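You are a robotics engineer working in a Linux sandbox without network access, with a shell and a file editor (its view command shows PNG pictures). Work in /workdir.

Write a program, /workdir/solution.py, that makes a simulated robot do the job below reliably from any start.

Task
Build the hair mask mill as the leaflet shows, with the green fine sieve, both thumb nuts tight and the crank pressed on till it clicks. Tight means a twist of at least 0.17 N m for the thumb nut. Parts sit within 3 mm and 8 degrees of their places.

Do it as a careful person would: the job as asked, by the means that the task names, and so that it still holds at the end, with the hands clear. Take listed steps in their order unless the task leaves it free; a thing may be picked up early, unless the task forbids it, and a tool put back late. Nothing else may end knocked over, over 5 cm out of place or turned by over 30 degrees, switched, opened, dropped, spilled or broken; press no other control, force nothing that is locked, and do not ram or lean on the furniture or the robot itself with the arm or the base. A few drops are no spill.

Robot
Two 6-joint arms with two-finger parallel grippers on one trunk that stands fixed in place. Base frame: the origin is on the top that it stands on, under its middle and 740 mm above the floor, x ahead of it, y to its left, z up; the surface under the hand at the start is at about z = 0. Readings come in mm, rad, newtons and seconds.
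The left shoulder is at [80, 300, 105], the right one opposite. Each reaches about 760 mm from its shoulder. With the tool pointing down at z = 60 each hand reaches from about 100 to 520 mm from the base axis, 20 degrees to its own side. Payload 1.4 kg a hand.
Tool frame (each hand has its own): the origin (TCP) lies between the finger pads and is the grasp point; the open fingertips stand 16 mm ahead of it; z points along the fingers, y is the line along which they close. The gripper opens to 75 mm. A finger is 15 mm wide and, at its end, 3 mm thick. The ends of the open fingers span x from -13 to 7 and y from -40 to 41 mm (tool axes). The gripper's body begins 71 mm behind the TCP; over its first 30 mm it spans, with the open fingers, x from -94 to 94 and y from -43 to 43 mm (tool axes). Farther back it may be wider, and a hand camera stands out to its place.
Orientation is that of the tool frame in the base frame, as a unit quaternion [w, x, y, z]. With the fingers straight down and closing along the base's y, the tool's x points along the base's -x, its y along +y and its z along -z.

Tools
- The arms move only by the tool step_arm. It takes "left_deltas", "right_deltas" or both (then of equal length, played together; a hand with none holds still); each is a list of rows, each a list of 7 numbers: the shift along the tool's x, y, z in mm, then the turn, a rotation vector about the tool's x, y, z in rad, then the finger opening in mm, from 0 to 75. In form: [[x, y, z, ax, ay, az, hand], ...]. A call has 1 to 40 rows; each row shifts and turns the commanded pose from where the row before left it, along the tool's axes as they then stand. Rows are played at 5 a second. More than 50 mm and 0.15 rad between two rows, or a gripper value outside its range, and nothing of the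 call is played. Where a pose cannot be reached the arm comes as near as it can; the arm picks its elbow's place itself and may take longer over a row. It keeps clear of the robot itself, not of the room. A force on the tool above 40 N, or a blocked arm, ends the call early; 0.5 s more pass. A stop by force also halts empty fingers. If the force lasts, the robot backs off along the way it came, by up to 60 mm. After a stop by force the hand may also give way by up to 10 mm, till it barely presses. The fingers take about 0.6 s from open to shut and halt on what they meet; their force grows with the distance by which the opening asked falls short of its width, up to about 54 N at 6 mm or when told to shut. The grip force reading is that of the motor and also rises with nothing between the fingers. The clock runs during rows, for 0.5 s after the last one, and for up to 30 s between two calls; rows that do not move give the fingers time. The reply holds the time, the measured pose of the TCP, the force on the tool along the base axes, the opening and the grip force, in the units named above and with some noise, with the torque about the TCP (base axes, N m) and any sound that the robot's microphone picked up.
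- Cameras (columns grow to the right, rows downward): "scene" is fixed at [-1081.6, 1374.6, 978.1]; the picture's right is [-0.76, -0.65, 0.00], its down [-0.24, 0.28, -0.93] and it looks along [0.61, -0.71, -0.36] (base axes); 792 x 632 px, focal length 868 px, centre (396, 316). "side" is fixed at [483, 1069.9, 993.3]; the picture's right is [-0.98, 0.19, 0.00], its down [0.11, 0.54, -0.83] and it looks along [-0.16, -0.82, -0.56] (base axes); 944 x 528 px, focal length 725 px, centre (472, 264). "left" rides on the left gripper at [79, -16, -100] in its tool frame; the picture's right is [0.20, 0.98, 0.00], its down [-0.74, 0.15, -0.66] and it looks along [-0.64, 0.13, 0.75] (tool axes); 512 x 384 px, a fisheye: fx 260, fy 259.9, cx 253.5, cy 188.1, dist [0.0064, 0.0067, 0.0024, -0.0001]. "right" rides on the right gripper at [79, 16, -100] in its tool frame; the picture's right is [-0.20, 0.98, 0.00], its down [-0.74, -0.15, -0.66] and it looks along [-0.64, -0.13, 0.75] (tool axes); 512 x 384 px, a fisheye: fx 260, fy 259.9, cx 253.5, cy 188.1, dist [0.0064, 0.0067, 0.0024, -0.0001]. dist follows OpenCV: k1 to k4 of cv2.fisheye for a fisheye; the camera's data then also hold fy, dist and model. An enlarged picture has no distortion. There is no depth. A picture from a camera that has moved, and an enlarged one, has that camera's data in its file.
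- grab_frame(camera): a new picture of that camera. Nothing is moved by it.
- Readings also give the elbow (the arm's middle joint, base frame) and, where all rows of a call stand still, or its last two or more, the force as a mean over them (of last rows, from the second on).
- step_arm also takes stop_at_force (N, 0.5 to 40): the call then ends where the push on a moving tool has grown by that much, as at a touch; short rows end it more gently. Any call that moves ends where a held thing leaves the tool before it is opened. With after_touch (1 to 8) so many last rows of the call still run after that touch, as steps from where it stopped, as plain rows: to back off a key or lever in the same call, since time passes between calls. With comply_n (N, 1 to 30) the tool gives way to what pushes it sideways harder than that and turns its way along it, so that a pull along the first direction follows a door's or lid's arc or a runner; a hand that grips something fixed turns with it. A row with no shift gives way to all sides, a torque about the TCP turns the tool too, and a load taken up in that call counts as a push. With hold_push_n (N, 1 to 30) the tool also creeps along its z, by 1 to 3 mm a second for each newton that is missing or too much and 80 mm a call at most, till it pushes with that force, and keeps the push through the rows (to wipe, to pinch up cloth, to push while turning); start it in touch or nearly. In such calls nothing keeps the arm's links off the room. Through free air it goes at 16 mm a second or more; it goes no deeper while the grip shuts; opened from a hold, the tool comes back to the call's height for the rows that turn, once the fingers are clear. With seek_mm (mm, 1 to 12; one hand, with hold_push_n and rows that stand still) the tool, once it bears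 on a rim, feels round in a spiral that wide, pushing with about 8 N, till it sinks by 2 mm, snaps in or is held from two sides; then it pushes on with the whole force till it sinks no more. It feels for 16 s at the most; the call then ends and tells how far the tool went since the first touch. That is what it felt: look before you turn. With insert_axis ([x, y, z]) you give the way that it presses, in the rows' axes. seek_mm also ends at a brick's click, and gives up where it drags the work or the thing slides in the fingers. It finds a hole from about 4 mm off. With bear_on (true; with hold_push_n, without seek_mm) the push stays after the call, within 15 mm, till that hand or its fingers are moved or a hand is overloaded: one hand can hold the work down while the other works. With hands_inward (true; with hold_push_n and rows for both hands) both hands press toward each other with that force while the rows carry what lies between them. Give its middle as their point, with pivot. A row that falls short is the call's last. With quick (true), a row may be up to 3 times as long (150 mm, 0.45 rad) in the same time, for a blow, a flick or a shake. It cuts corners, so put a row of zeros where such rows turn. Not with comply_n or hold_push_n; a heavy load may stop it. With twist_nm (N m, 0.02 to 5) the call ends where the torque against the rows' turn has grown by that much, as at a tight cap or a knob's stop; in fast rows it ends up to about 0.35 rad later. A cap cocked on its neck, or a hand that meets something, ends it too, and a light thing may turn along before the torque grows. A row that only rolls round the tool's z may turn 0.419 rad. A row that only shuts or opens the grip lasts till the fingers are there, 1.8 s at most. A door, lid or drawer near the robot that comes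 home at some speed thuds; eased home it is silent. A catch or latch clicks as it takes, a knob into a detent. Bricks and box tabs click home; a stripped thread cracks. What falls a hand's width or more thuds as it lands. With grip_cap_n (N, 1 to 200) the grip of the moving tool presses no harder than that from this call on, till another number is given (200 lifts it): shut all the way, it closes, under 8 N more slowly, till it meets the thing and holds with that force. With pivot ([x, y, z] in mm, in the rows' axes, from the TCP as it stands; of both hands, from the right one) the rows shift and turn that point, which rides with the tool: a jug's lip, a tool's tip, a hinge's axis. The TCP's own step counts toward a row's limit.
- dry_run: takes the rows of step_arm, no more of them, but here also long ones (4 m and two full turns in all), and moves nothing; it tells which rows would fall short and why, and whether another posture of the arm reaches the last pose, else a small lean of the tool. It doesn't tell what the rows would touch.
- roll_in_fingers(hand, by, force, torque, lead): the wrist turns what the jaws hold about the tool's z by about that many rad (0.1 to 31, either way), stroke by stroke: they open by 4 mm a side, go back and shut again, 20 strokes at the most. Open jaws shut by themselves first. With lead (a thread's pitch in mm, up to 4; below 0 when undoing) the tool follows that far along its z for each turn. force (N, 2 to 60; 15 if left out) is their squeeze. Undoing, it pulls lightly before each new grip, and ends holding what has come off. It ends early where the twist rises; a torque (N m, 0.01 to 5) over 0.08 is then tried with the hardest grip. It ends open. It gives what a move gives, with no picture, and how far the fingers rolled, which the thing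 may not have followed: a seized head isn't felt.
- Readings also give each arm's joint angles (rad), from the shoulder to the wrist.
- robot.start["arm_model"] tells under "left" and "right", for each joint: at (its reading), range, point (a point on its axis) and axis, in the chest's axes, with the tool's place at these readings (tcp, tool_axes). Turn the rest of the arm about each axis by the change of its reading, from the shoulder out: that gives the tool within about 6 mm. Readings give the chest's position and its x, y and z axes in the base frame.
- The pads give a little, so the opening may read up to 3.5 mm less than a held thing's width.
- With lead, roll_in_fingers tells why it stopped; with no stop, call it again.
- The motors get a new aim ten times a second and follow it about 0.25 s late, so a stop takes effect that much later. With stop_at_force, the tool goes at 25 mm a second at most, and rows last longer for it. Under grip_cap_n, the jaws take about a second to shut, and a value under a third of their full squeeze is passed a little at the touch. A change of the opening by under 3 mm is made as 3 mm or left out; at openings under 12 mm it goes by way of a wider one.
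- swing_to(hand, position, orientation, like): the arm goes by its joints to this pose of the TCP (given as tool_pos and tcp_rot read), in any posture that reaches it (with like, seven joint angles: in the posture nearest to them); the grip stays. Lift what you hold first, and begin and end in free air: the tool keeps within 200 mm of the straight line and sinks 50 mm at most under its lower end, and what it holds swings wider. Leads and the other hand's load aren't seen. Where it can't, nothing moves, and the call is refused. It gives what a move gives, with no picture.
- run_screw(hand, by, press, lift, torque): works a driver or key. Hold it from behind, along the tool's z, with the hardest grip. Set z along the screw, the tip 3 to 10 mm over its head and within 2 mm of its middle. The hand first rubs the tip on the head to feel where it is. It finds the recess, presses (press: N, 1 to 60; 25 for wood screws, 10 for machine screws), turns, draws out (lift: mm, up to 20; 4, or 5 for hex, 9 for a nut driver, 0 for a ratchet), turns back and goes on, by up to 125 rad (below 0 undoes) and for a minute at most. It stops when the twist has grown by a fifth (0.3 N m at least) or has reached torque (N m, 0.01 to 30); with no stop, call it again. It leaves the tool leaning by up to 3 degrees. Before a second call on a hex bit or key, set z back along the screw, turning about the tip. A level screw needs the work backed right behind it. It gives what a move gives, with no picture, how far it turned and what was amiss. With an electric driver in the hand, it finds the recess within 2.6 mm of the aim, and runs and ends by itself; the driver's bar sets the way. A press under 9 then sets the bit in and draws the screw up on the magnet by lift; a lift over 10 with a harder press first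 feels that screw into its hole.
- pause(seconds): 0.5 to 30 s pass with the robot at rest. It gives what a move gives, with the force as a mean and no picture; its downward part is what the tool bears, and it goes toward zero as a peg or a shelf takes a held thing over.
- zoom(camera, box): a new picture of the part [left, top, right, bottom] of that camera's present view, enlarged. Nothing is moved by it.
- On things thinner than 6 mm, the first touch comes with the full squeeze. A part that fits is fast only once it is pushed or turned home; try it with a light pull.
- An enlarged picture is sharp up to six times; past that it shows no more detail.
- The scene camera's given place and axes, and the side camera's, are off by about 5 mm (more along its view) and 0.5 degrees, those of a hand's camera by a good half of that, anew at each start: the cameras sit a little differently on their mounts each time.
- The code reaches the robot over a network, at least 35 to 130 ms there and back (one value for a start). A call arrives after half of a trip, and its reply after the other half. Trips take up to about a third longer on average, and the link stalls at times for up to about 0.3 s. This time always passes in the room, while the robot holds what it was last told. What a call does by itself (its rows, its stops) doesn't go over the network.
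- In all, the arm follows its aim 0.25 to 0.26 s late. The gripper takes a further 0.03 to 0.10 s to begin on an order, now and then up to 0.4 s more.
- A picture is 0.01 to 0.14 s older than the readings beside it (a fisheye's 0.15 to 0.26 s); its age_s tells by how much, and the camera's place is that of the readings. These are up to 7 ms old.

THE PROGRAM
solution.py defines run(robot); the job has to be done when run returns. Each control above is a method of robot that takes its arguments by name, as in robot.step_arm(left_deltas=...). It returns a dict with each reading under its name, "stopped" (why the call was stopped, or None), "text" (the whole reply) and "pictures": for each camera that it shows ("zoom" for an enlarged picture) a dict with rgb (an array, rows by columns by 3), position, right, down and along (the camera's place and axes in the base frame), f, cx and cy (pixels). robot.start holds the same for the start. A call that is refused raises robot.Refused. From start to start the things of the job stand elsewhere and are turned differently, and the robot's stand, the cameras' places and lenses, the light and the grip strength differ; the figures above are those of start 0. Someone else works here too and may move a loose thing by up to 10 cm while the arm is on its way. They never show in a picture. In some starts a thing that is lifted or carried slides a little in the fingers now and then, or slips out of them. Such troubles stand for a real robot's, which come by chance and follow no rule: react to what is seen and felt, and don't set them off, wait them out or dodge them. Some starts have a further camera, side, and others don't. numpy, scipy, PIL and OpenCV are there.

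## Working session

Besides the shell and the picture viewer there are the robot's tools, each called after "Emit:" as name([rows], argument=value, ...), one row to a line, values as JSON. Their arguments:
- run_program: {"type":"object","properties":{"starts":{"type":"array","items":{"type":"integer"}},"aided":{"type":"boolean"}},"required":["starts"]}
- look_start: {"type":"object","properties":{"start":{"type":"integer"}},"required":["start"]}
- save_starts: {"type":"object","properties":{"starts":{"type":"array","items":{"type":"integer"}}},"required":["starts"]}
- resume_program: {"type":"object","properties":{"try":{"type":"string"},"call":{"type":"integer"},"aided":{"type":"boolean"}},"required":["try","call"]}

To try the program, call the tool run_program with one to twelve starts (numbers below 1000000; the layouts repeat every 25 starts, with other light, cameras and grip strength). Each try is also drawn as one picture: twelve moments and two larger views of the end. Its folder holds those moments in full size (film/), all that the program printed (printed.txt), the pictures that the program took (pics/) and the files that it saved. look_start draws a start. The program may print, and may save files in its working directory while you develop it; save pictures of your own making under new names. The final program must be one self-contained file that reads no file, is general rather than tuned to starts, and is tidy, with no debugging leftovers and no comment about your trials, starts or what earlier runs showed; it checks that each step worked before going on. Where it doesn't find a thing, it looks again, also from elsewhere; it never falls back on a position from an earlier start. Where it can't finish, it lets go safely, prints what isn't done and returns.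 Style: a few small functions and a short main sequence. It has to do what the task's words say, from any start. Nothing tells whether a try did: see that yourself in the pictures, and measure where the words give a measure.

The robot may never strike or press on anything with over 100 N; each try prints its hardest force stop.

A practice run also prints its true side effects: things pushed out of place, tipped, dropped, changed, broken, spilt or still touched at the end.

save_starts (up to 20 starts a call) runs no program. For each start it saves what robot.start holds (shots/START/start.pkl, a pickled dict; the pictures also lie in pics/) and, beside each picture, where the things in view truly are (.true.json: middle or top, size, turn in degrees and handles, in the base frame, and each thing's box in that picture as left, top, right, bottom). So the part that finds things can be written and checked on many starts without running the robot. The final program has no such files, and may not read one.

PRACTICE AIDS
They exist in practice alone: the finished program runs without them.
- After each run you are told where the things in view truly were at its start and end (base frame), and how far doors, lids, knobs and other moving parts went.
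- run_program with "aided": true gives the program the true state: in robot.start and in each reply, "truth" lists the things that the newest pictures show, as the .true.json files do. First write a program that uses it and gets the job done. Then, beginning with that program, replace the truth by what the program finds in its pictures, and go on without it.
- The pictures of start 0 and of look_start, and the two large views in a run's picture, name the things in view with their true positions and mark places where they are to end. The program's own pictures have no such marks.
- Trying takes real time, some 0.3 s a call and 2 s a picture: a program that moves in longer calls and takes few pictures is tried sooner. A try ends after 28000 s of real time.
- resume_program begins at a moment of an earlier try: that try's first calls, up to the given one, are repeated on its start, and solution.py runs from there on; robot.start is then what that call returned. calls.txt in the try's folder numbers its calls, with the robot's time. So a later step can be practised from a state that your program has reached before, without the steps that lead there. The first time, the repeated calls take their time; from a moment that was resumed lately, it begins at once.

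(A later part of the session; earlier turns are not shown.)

View /workdir/pics/a.png

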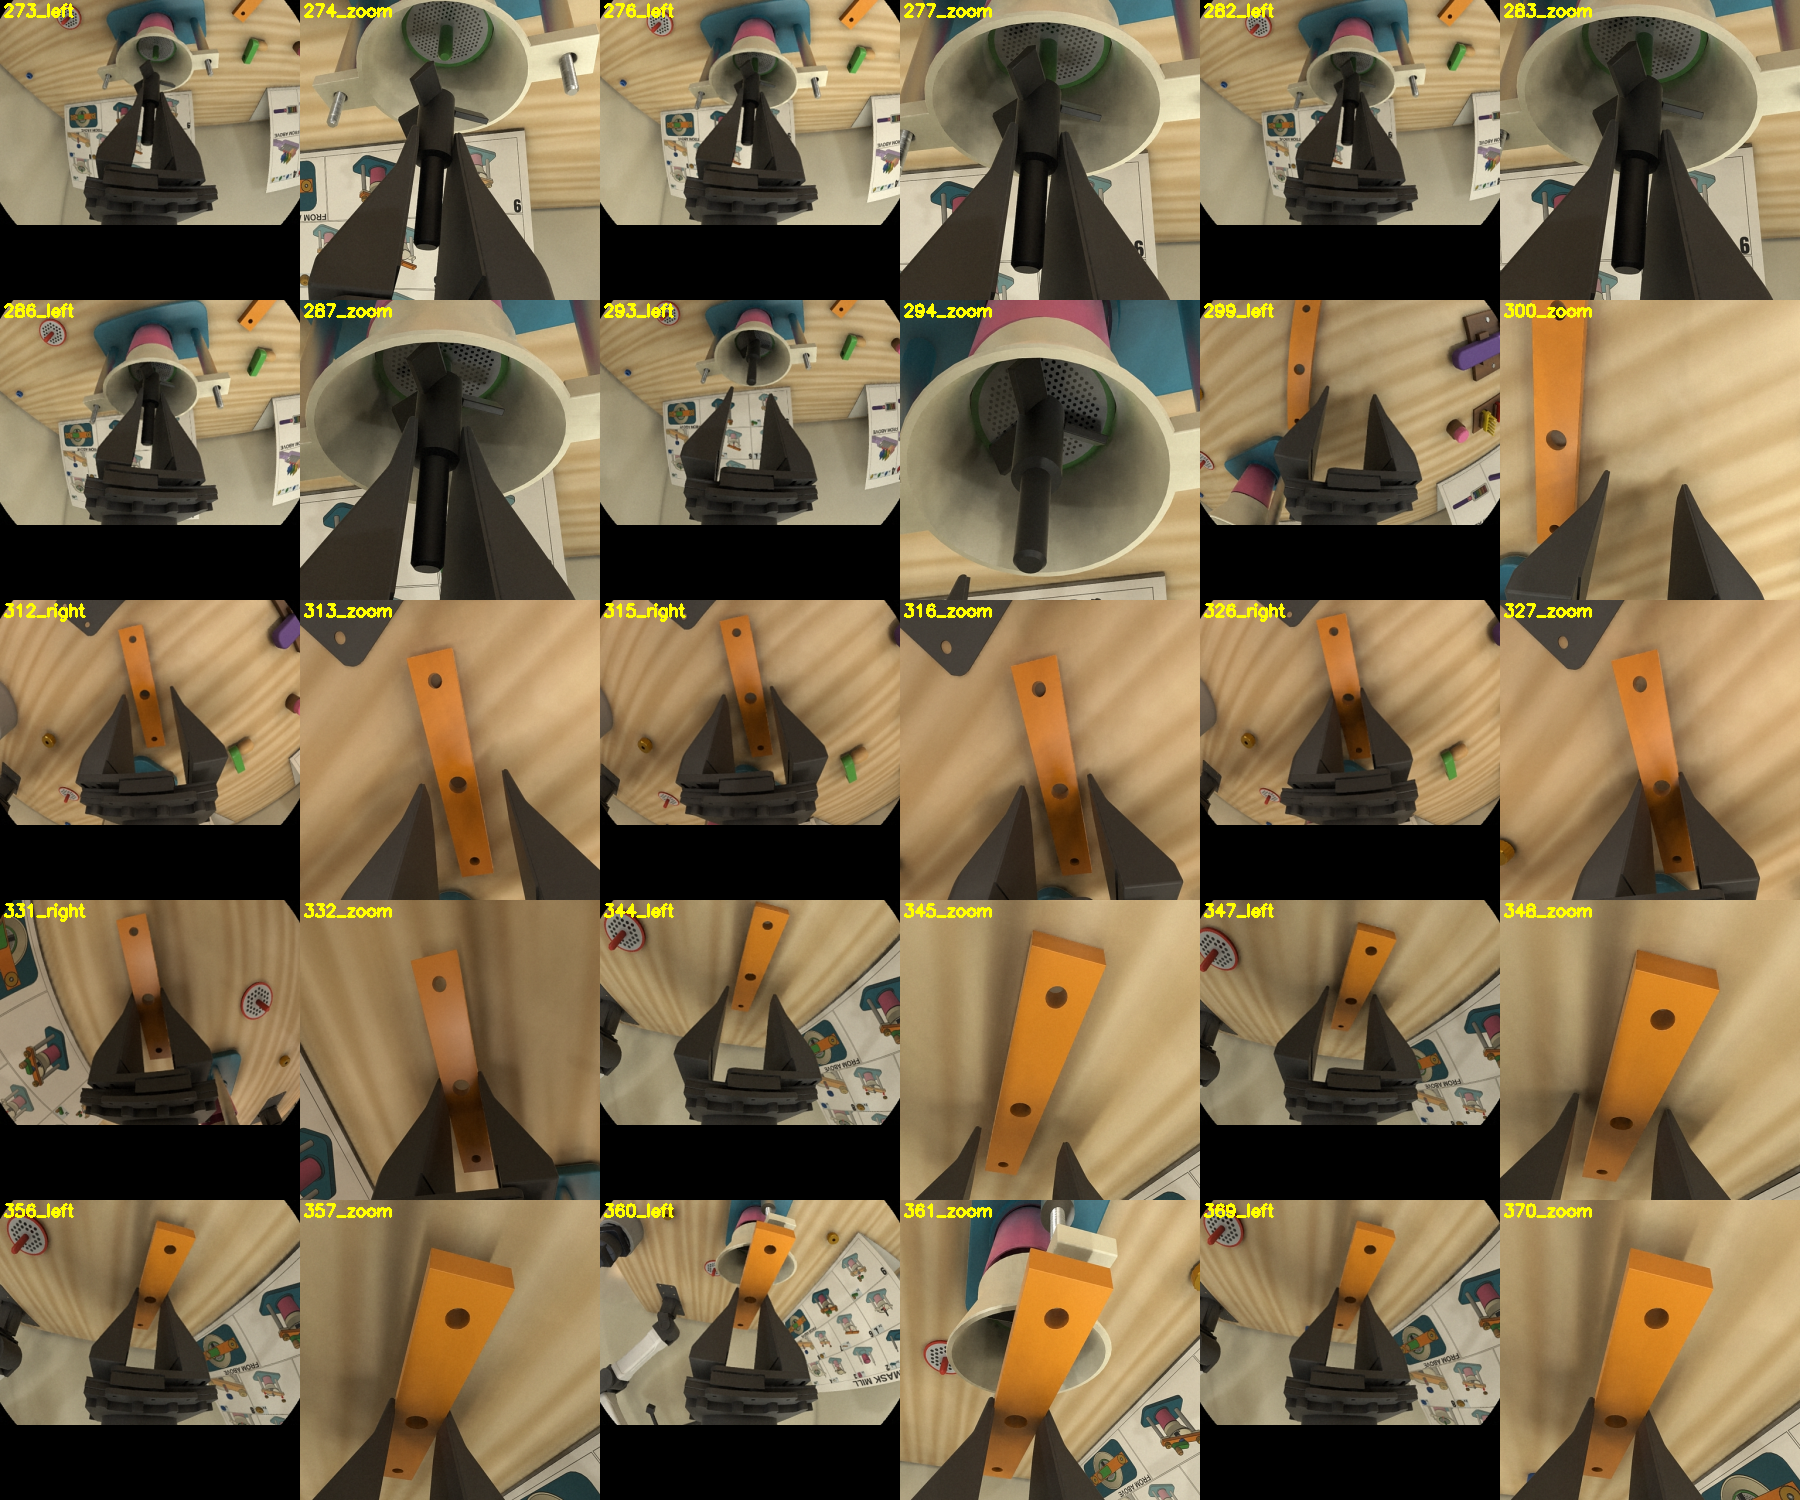

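```bash
cd /workdir; cmp solution.py bak/sol_d.py && echo same; wc -l solution.py; ls; ls runs | tail -5; ls runs/055_start837
```

```text
same
1805 solution.py
__pycache__
a.txt
an1.py
b.txt
bak
base.py
build.py
c2.pkl
c2.py
c3.py
c_finger.py
c_parts.py
cal.py
calib.py
cfg.json
ck.py
col.py
col2.py
d1.py
d2.py
d3.py
d4.py
d5.py
d6.py
dev.py
ds.py
e1.py
e2.py
e3.py
ed.py
exp.py
f1.py
f2.py
f3.py
fd.py
fv.py
g1.py
g2.py
g3.py
g4.pkl
g4.py
g5.py
g6.py
geo.py
h1.py
harness.py
kin.py
lay.py
mc.py
mont.py
mz.py
o1.py
o2.py
o3.py
o4.py
o5.py
o6.py
off.py
ov.py
p1.py
p2.py
p3.py
p4.py
p5.py
p6.py
p7.py
pics
pl.py
pn.py
r
rig.py
rm.py
rp.py
rt.py
runs
sag.py
sc11.pkl
sc12.pkl
sc14.pkl
sc21.pkl
sc22.pkl
sc3.pkl
sc5.pkl
sc9.pkl
seg.py
sets.py
shots
slides.py
sm.py
solution.py
src
standfits.pkl
start0
sv.py
sv11.pkl
sv12.pkl
sv14.pkl
sv21.pkl
sv22.pkl
sv3.pkl
sv5.pkl
sv9.pkl
svy.py
svy2.py
t1.py
t2.py
t3.py
t4.py
t5.py
t6.py
tq.py
va.py
var.py
vis.py
055_start837
055_start839
055_start842
055_start844
055_start846
calls.txt
film
film.png
pics
printed.txt
solution.py
```

```bash
cd /workdir; cat solution.py | sed -n 1,420p
```

```text
"""Build the hair mask mill with two soft arms, guided by the hand cameras.

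Lengths are in mm and angles in rad. A pose is a 4 x 4 matrix.
"""
import contextlib
import copy
import functools
import itertools
from dataclasses import dataclass, replace

import cv2
import numpy as np
from scipy.linalg import block_diag
from scipy.ndimage import binary_erosion, distance_transform_edt, label, map_coordinates
from scipy.spatial import ConvexHull, cKDTree
from scipy.spatial.transform import Rotation

DEG = np.pi / 180
norm = np.linalg.norm


class Trouble(Exception):
    """A step did not work out."""


# ---------------------------------------------------------------- poses

def shift(x=0.0, y=0.0, z=0.0):
    T = np.eye(4)
    T[:3, 3] = x, y, z
    return T


def turn(axis, angle):
    i, j = {"x": (1, 2), "y": (2, 0), "z": (0, 1)}[axis]
    T = np.eye(4)
    T[i, i] = T[j, j] = np.cos(angle)
    T[j, i] = np.sin(angle)
    T[i, j] = -T[j, i]
    return T


def twist(v):
    """The pose of a shift and a rotation vector."""
    T = shift(*v[:3])
    T[:3, :3] = cv2.Rodrigues(np.array(v[3:], float))[0]
    return T


def untwist(T):
    return np.r_[T[:3, 3], Rotation.from_matrix(T[:3, :3]).as_rotvec()]


def about(point, T):
    """A motion T carried out about a point."""
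    return shift(*point) @ T @ shift(*-np.array(point))


def inv(T):
    out = np.eye(4)
    out[:3, :3] = T[:3, :3].T
    out[:3, 3] = -T[:3, 3] @ T[:3, :3]
    return out


def apply(T, points):
    return np.asarray(points, float) @ T[:3, :3].T + T[:3, 3]


def unit(v):
    return v / (norm(v, axis=-1, keepdims=True) + 1e-12)


def slopes(function, x, step=1e-5):
    """The Jacobian of a function at x."""
    y = function(x)
    return np.stack([(function(x + d) - y) / step for d in np.eye(len(x)) * step], -1)


# ---------------------------------------------------------------- shapes
# An edge sample is a row: point, tangent, the normals of its two faces, and whether it is a crease.

def carried(T, edges):
    """Edge samples after a motion."""
    return np.c_[apply(T, edges[:, :3]), edges[:, 3:12] @ np.kron(np.eye(3), T[:3, :3].T), edges[:, 12]]


class Lathe:
    """A profile of (r, z) corners swept round a point or round a core rectangle."""

    def __init__(self, profile, at=np.eye(4), core=(0, 0), hole=False):
        self.profile, self.core = np.array(profile, float), np.array(core, float)
        self.at, self.hole = at, hole
        self.low = self.profile[:, 1].min()
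        cells = np.round((self.profile - [0, self.low]) * 10 + [0, 1]).astype(np.int32)
        self.section = cv2.fillPoly(np.zeros(cells.max(0)[::-1] + 2, np.uint8), [cells], 1)

    def holds(self, points):
        X = apply(inv(self.at), points)
        r = norm(np.maximum(abs(X[:, :2]) - self.core, 0), axis=1)
        rows, columns = self.section.shape
        return self.section[np.clip((X[:, 2] - self.low) * 10 + 1.5, 0, rows - 1).astype(int),
                            np.minimum(r * 10 + .5, columns - 1).astype(int)] > 0

    def ring(self, angles):
        out = np.c_[np.cos(angles), np.sin(angles), 0 * angles]
        return np.sign(out) * [*self.core, 0], out

    def edges(self):
        up, rows = np.array([0, 0, 1.]), []
        runs = np.roll(self.profile, -1, 0) - self.profile
        faces = unit(runs[:, ::-1] * [1, -1])

        def normal(k, out):
            return out * faces[k, 0] + up * faces[k, 1]

        for k, ((r, z), (dr, dz)) in enumerate(zip(self.profile, runs)):
            if r > 0:
                centre, out = self.ring(midpoints(4 * np.clip(int(r * .8), 1, 16)) * 2 * np.pi)
                for axis, sign in itertools.product((0, 1), (1, -1)):
                    along = np.outer(midpoints(self.core[axis]) * 2 - 1, np.eye(3)[axis] * self.core[axis])
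                    side = np.eye(3)[1 - axis] * sign
                    centre = np.r_[centre, along + side * self.core[1 - axis]]
                    out = np.r_[out, along * 0 + side]
                rows.append(np.c_[centre + out * r + up * z, np.cross(up, out), normal(k - 1, out),
                                  normal(k, out), np.full(len(out), faces[k - 1] @ faces[k] < .75)])
            if abs(faces[k, 0]) > .3 and 2 * r + dr > 0:
                angles = midpoints(48) * 2 * np.pi
                centre, out = self.ring(angles)
                before, after = (normal(k, self.ring(angles + d)[1]) for d in (-np.pi / 48, np.pi / 48))
                for t in midpoints(np.hypot(dr, dz) / 2):
                    rows.append(np.c_[centre + out * (r + t * dr) + up * (z + t * dz),
                                      unit(out * dr + up * dz), before, after, np.zeros(48)])
        edges = np.concatenate(rows)
        edges[:, 6:12] *= -1 if self.hole else 1
        return carried(self.at, edges)


class Block:
    """The convex hull of some corners."""
    hole = False

    def __init__(self, corners):
        self.hull = ConvexHull(corners)

    def holds(self, points):
        planes = self.hull.equations
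        return (points @ planes[:, :3].T + planes[:, 3] < 0).all(1)

    def edges(self):
        hull, rows = self.hull, []
        for f, g in ((f, g) for f, others in enumerate(hull.neighbors) for g in others if f < g):
            m, n = hull.equations[[f, g], :3]
            if m @ n < .97:
                a, b = hull.points[np.intersect1d(hull.simplices[f], hull.simplices[g])]
                rows += [np.r_[a + t * (b - a), unit(b - a), m, n, m @ n < .75] for t in midpoints(norm(b - a) / 2)]
        return np.array(rows)


class Placed:
    """A shape at a pose, as one solid of a larger shape."""
    hole = False

    def __init__(self, shape, at):
        self.shape, self.at = shape, at

    def holds(self, points):
        return self.shape.holds(apply(inv(self.at), points))

    def edges(self):
        return carried(self.at, self.shape.edges)


class Shape:
    """Solids and holes, laid over one another in turn."""

    def __init__(self, tinted, *others):
        self.solids = [*tinted, *others]
        self.edges = np.concatenate([solid.edges() for solid in self.solids])
        patch = np.concatenate([solid.edges()[:, :3] for solid in tinted])
        self.patch = patch[ConvexHull(patch).vertices]
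        self.points = self.edges[:, :3]
        self.low, self.high = self.points.min(0), self.points.max(0)
        self.middle = self.points.mean(0)
        self.radius = norm(self.points - self.middle, axis=1).max()

    def holds(self, points):
        near = ((points > self.low - .5) & (points < self.high + .5)).all(-1)
        X = points[near]
        inside = np.zeros(len(X), bool)
        for solid in self.solids:
            inside = inside & ~solid.holds(X) if solid.hole else inside | solid.holds(X)
        near[near] = inside
        return near


def midpoints(count):
    count = int(np.ceil(count))
    return (np.arange(count) + .5) / max(count, 1)


def tube(outer, z0, z1, inner=0):
    return [(inner, z0), (outer, z0), (outer, z1), (inner, z1)]


def pin(r, z0, z1, chamfer):
    return [(0, z0), (r, z0), (r, z1 - chamfer), (r - chamfer, z1), (0, z1)]


def box(xs, ys, zs):
    return list(itertools.product(xs, ys, zs))


# ---------------------------------------------------------------- the kit and the gripper
# A part's origin is the middle of its underside. The first solids of a shape have the part's own colour.

POST_X, STUD_TOP, FINGERTIP = 60, 140, 15
POST = [(0, 14.5), (6.95, 14.5), (6.95, 112.2), *pin(2.93, 112.2, STUD_TOP, 1)[1:]]
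STAND = Shape([Lathe([(0, 3.5), (18.2, 3.5), (18.2, 13.3), (17, 14.5), (0, 14.5)], core=(61.5, 27.4))],
              Lathe(tube(29.9, 14.5, 19.3, 27.4)), Lathe(POST, shift(-POST_X)), Lathe(POST, shift(POST_X)))
CUP = Shape([Lathe([(0, 0), (25, 0), (29, 58), (26.85, 58), (23, 3), (0, 3)])])
HOPPER = Shape([Lathe([(21.9, 0), (30, 0), (30, 16), (45, 46), (41.8, 46), (26.9, 16), (26.9, 3), (21.9, 3)]),
                *(Block(box((43 * s, 72 * s), (-11, 11), (38, 46))) for s in (1, -1))],
               *(Lathe(tube(3.63, 38, 46), shift(x), hole=True) for x in (-POST_X, POST_X)))
SIEVE = Shape([Lathe(tube(26, 0, 3, 23.5)), Lathe(pin(3.8, 3, 26, 1.35))], Lathe(tube(23.5, 0, 2.7)))
PADDLE = Shape([Lathe(tube(8, 0, 35)), Lathe(pin(4.6, 35, 72, 1.3)),
                *(Block(apply(turn("z", a * DEG) @ shift(z=5.8) @ turn("x", 53 * DEG),
                              box((6, 23.4), (-6.2, 6.2), (-1.3, 1.3)))) for a in (0, 120, 240))])
BAR = Shape([Block(box((-73, 73), (-12, 12), (0, 10)))],
            *(Lathe(tube(r, 0, 10), shift(x), hole=True) for x, r in ((-POST_X, 3.6), (0, 5.5), (POST_X, 3.6))))
NUT = Shape([Lathe([(3.5, 1), (4.9, 0), (7.5, 0), (7.5, 3), (11.2, 3.6), (11.2, 13), (10.7, 14), (3.5, 14)])])
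RING = Shape([Lathe([(5.5, 0), (10.25, 0), (10.25, 8.4), (9.65, 9), (6.3, 9), (5.5, 8.2)])])
CRANK = Shape([Block([(x + r * np.cos(a), s * (9.4 - r + r * np.sin(a)), z) for s in (1, -1) for z in (0, 13.8)
                      for x, r, first in ((37, 9, 0), (-6.8, 3.2, 90))
                      for a in np.linspace(first, first + 90, 5) * DEG])],
              Lathe([(0, 14.8), (7.55, 14.8), (10.1, 19.8), (10.1, 33), (7.55, 38), (0, 38)], shift(36.2)))
BODY = Shape([Block(box((-92, 10), (-50, 50), (-95, -58)))])


def finger_blocks(side, opening):
    tip, knee, root = (box((back, 7), side * (opening / 2 + np.array(thickness)), [z]) for back, thickness, z in
                       ((-5.7, (.25, 2.9), FINGERTIP), (-25.8, (.25, 7.5), -11.6), (-71, (4.7, 25), -54.1)))
    return [Block(tip + knee), Block(knee + root)]


@functools.cache
def fingers(opening):
    return Shape(finger_blocks(1, opening) + finger_blocks(-1, opening))


@dataclass(eq=False)
class Grip:
    """The tool's pose in a part's frame, the width it holds, the width it opens to and how awkward it is."""
    tool: np.ndarray
    width: float
    opening: float
    cost: float
    tilt: np.ndarray = None  # for a grip that only turns a part up: how far short of upright it sets it down


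def grips(x, low, width, headings, cost=0., leans=(0, 10, 20, 30, 40, -15, -27, -38)):
    """Grips from above with the fingertips down to a height; the tool leans about the line it closes along.

    Leaning far back puts the camera straight over the part, from where heights are hard to judge.
    """
    return [Grip(shift(x, 0, low + 4 * np.cos(lean) + 6 * abs(np.sin(lean))) @ turn("z", heading * DEG)
                 @ turn("y", np.pi - lean) @ shift(z=4 - FINGERTIP),
                 width, min(width + 18, 75), cost + 2 * lean ** 2 + (lean < -20 * DEG))
            for heading in headings for lean in np.array(leans) * DEG]


UPRIGHT = (np.eye(4),)
ON_SIDE = tuple(shift(z=9.7) @ turn("x", side * 90 * DEG) for side in (1, -1))


def side_grips():
    """Grips on the crank as it lies on its side. Those on its knob can turn it nearly upright, from where it drops."""
    knob = [Grip(shift(36.2, 0, 27) @ turn("x", side * slant * DEG) @ turn("z", heading * DEG) @ turn("y", np.pi)
                 @ shift(z=5 - FINGERTIP), 20.2, 38, 0., about((0, 9.4 * side, 0), turn("x", -side * 18 * DEG)))
            for side in (1, -1) for heading in (90, -90) for slant in (48, 56, 64, 78, 90, 105)]
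    return knob + [replace(grip, tool=shift(z=6.9) @ inv(rest) @ grip.tool) for rest in ON_SIDE
                   for grip in grips(2, 4, 13.8, [0, 180], leans=(0, 15, 28, 40))]


def tipped(shape, angle):
    """The pose of a shape on the table when it has tipped over its rim by some degrees, about y."""
    T = turn("y", angle * DEG)
    x, _, z = shape.points[apply(T, shape.points)[:, 2].argmin()]
    return shift(x) @ T @ shift(-x, 0, -z)


def toppled(shape, height, width, short, *angles):
    """How a part may lie after a fall, and grips across its axis that can set it down a little short of upright."""
    ways = [(more, 4) for more in (-8, 0, 8, 22, 35, 50)] + [(78, -1), (86, -1)] * (180 in angles)
    tools = [shift(z=height) @ turn("y", np.pi - ((short + angles[0]) / 2 + np.sign(short) * more) * DEG)
             @ turn("z", roll) @ shift(z=depth - FINGERTIP) for more, depth in ways for roll in (0, np.pi)]
    return {"falls": tuple(tipped(shape, angle) for angle in angles),
            "tumbles": [Grip(tool, width, min(width + 18, 75), 0., tipped(shape, short)) for tool in tools]}


@dataclass(eq=False)
class Kind:
    """A sort of part: how it looks, how it is held and where it goes on the stand."""
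    name: str
    shape: Shape
    tint: callable          # about 1 for its colour, from a pixel's warmth, rosiness and lightness
    folds: int              # how many turns about its z look the same; 0 if all do
    grips: list = ()
    seats: list = ()        # its places in the stand's frame
    mouths: tuple = ()      # at what heights above its seat it has to be lined up, with which part and how closely
    rests: tuple = UPRIGHT  # the ways it may lie on the table
    tumbles: list = ()      # the grips for when it does not stand upright
    falls: tuple = ()       # more ways it may lie, after a fall
    spares: list = ()       # grips that only serve on the table
    squeeze: float = 35
    proud: float = 0        # how far above its seat it stays until it is screwed home
    snaps: bool = False
    faintest: float = .33   # the poorest fit of its edges that still shows it on its seat


THUMB_NUT = Kind("thumb nut", NUT, lambda warm, rosy, light: warm / .8 * (rosy < .15), 0, grips(0, 3, 22.4, [0]),
                 [shift(-POST_X, 0, 130), shift(POST_X, 0, 130)], [(10, "stand", .5)], proud=6.2,
                 **toppled(NUT, 8.5, 22.4, 22, 90, 180))
KIT = [
    Kind("stand", STAND, lambda warm, rosy, light: -warm / 1.25, 2),
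    Kind("cup", CUP, lambda warm, rosy, light: rosy / .9, 0, grips(0, 45, 57.5, [0]),
         [shift(z=14.5)], [(4.8, "stand", 1)], squeeze=20, **toppled(CUP, 35, 55.5, 20, 86, 180)),
    Kind("hopper", HOPPER, lambda warm, rosy, light: (.3 - warm) / .42 * (light > -.9) * (warm > -.9), 2,
         grips(-62, 36, 22, [0]), [shift(z=74)], [(28, "stand", .6)], spares=grips(-62, 36, 22, [180], 1)),
    Kind("fine sieve", SIEVE, lambda warm, rosy, light: (.3 * np.minimum(warm, 0) - rosy) / .35 * (warm > -.75), 0,
         grips(0, 12, 7.6, [0]), [shift(z=77)], [(13, "hopper", 1.2)], **toppled(SIEVE, 1.5, 52, 62, 135)),
    Kind("paddle", PADDLE, lambda warm, rosy, light: -light / .9, 3, grips(0, 21, 16, range(0, 120, 15)),
         [shift(z=80) @ turn("z", -87.5 * DEG)], [(23, "fine sieve", .6)], faintest=.22,
         spares=grips(0, 54, 9.2, range(0, 120, 15), 0, (-15, -30, -42, -54)), **toppled(PADDLE, 25, 16, -17, -100)),
    Kind("bridge bar", BAR, lambda warm, rosy, light: warm / .9 * (rosy < .5), 2,
         grips(0, 1.8, 24, [0]) + grips(30, 1.8, 24, [0, 180], 2),
         [shift(z=120)], [(32, "paddle", .8), (20, "stand", .8)], spares=grips(60, 1.8, 24, [0, 180], 5)),
    THUMB_NUT,
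    THUMB_NUT,
    Kind("spacer ring", RING, lambda warm, rosy, light: -warm / 1.1 * (rosy < .4) * (rosy > .3 + .4 * warm), 0,
         grips(0, 1.8, 20.5, [0]), [shift(z=130)], [(22, "paddle", .7)], **toppled(RING, 4.5, 20.5, 35, 90)),
    Kind("crank", CRANK, lambda warm, rosy, light: -rosy / .9 * (warm > -.75), 1, grips(2, 2.5, 18.8, [0, 180]),
         [shift(z=139)], [(13, "paddle", .8)], UPRIGHT + ON_SIDE, side_grips(), snaps=True,
         spares=grips(36.2, 20, 20.2, range(0, 360, 30), 3, (0, 15, 30, 42, -15))),
]


# ---------------------------------------------------------------- pictures

COMPASS = np.c_[np.cos(midpoints(16) * 2 * np.pi), np.sin(midpoints(16) * 2 * np.pi)]


class Picture:
    """A plain (fisheye) or enlarged (pinhole) picture of a hand camera."""

    def __init__(self, data, arm):
        self.rgb, self.arm, self.q, self.width = data["rgb"], arm, arm.q, arm.width
        self.size = np.array(self.rgb.shape[1::-1])
        self.focal = np.array([data["f"], data.get("fy", data["f"])])
        self.centre = np.array([data["cx"], data["cy"]]) - .5
        self.lens = np.r_[data["dist"][::-1], 1] if "dist" in data else None

    def project(self, X):
        if self.lens is None:
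            scale = 1 / np.maximum(X[..., 2], 1e-3)
        else:
            r = np.hypot(X[..., 0], X[..., 1]) + 1e-9
            angle = np.arctan2(r, X[..., 2])
            scale = angle * np.polyval(self.lens, angle ** 2) / r
        return X[..., :2] * scale[..., None] * self.focal + self.centre

    def ray(self, pixel):
        x = (pixel - self.centre) / self.focal
        if self.lens is None:
            return unit(np.r_[x, 1])
        angle = norm(x)
        for _ in range(6):
            angle = norm(x) / np.polyval(self.lens, angle ** 2)
        return np.r_[unit(x) * np.sin(angle), np.cos(angle)]

    def shows(self, X, border=4):
        u = self.project(X)
        return (u > border).all(-1) & (u < self.size - border).all(-1) & (X[..., 2] > .5 * norm(X, axis=-1))

    def smooth(self):
        """The picture with less grain and stronger colours."""
        image = cv2.GaussianBlur(self.rgb.astype(np.float32), (0, 0), 1.0)
        return 2 * image - image.mean(2, keepdims=True)

    def colours(self):
        """How warm, how rosy and how light each pixel is; all are 0 for the table's wood."""
        red, green, blue = np.log(cv2.GaussianBlur(self.rgb / self.arm.wood, (0, 0), .7) + .04).transpose(2, 0, 1)
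        return 1.3 * red + green - 2.3 * blue, 2.3 * red - 3.6 * green + 1.3 * blue, (red + green + blue) / 3

    def wood(self, least):
        """Where the table shows. Glare makes it look less warm, nearly like the walls."""
        warm, rosy, light = self.colours
        return (cv2.GaussianBlur(warm, (0, 0), 1.5) > least) & (warm < .65) & (abs(rosy) < .3) & (light > -.8)

    def table(self):
        """Where the bare table surely shows: in large patches with the wood's colour and its grain."""
        warm = self.colours[0]
        grain = np.minimum(abs(cv2.GaussianBlur(warm, (0, 0), 1.2) - cv2.GaussianBlur(warm, (0, 0), 4)), .1)
        sure = cv2.morphologyEx(self.wood(.03).astype(np.uint8), cv2.MORPH_CLOSE, np.ones((35, 35))) > 0
        labels = label(binary_erosion(self.wood(-.3) & sure, iterations=2))[0]
        areas, grains = np.bincount(labels.ravel()), np.bincount(labels.ravel(), grain.ravel())
        return (labels > 0) & ((areas > 3000) & (grains > .02 * areas))[labels]

    def edge_peaks(self, pixels, normals, reach):
        """Strength (0 to 1) and place of the edges that cross each normal."""
        steps, image = np.arange(-reach - 2, reach + 3.), self.smooth
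        line = pixels[:, None] + normals[:, None] * steps[:, None]
        beside = (normals[:, ::-1] * [1, -1])[:, None]
        a, b, c = (cv2.remap(image, (line + k * beside).astype(np.float32), None, cv2.INTER_LINEAR,
                             borderMode=cv2.BORDER_REPLICATE) for k in (-1.5, 0, 1.5))
        colour, askew = (a + b + c) / 3, norm(c - a, axis=2)[:, 2:-2] / 3
        slope = norm(colour[:, 2:] - colour[:, :-2], axis=2) / 2
        a, b, c = slope[:, :-2], slope[:, 1:-1], slope[:, 2:]
```

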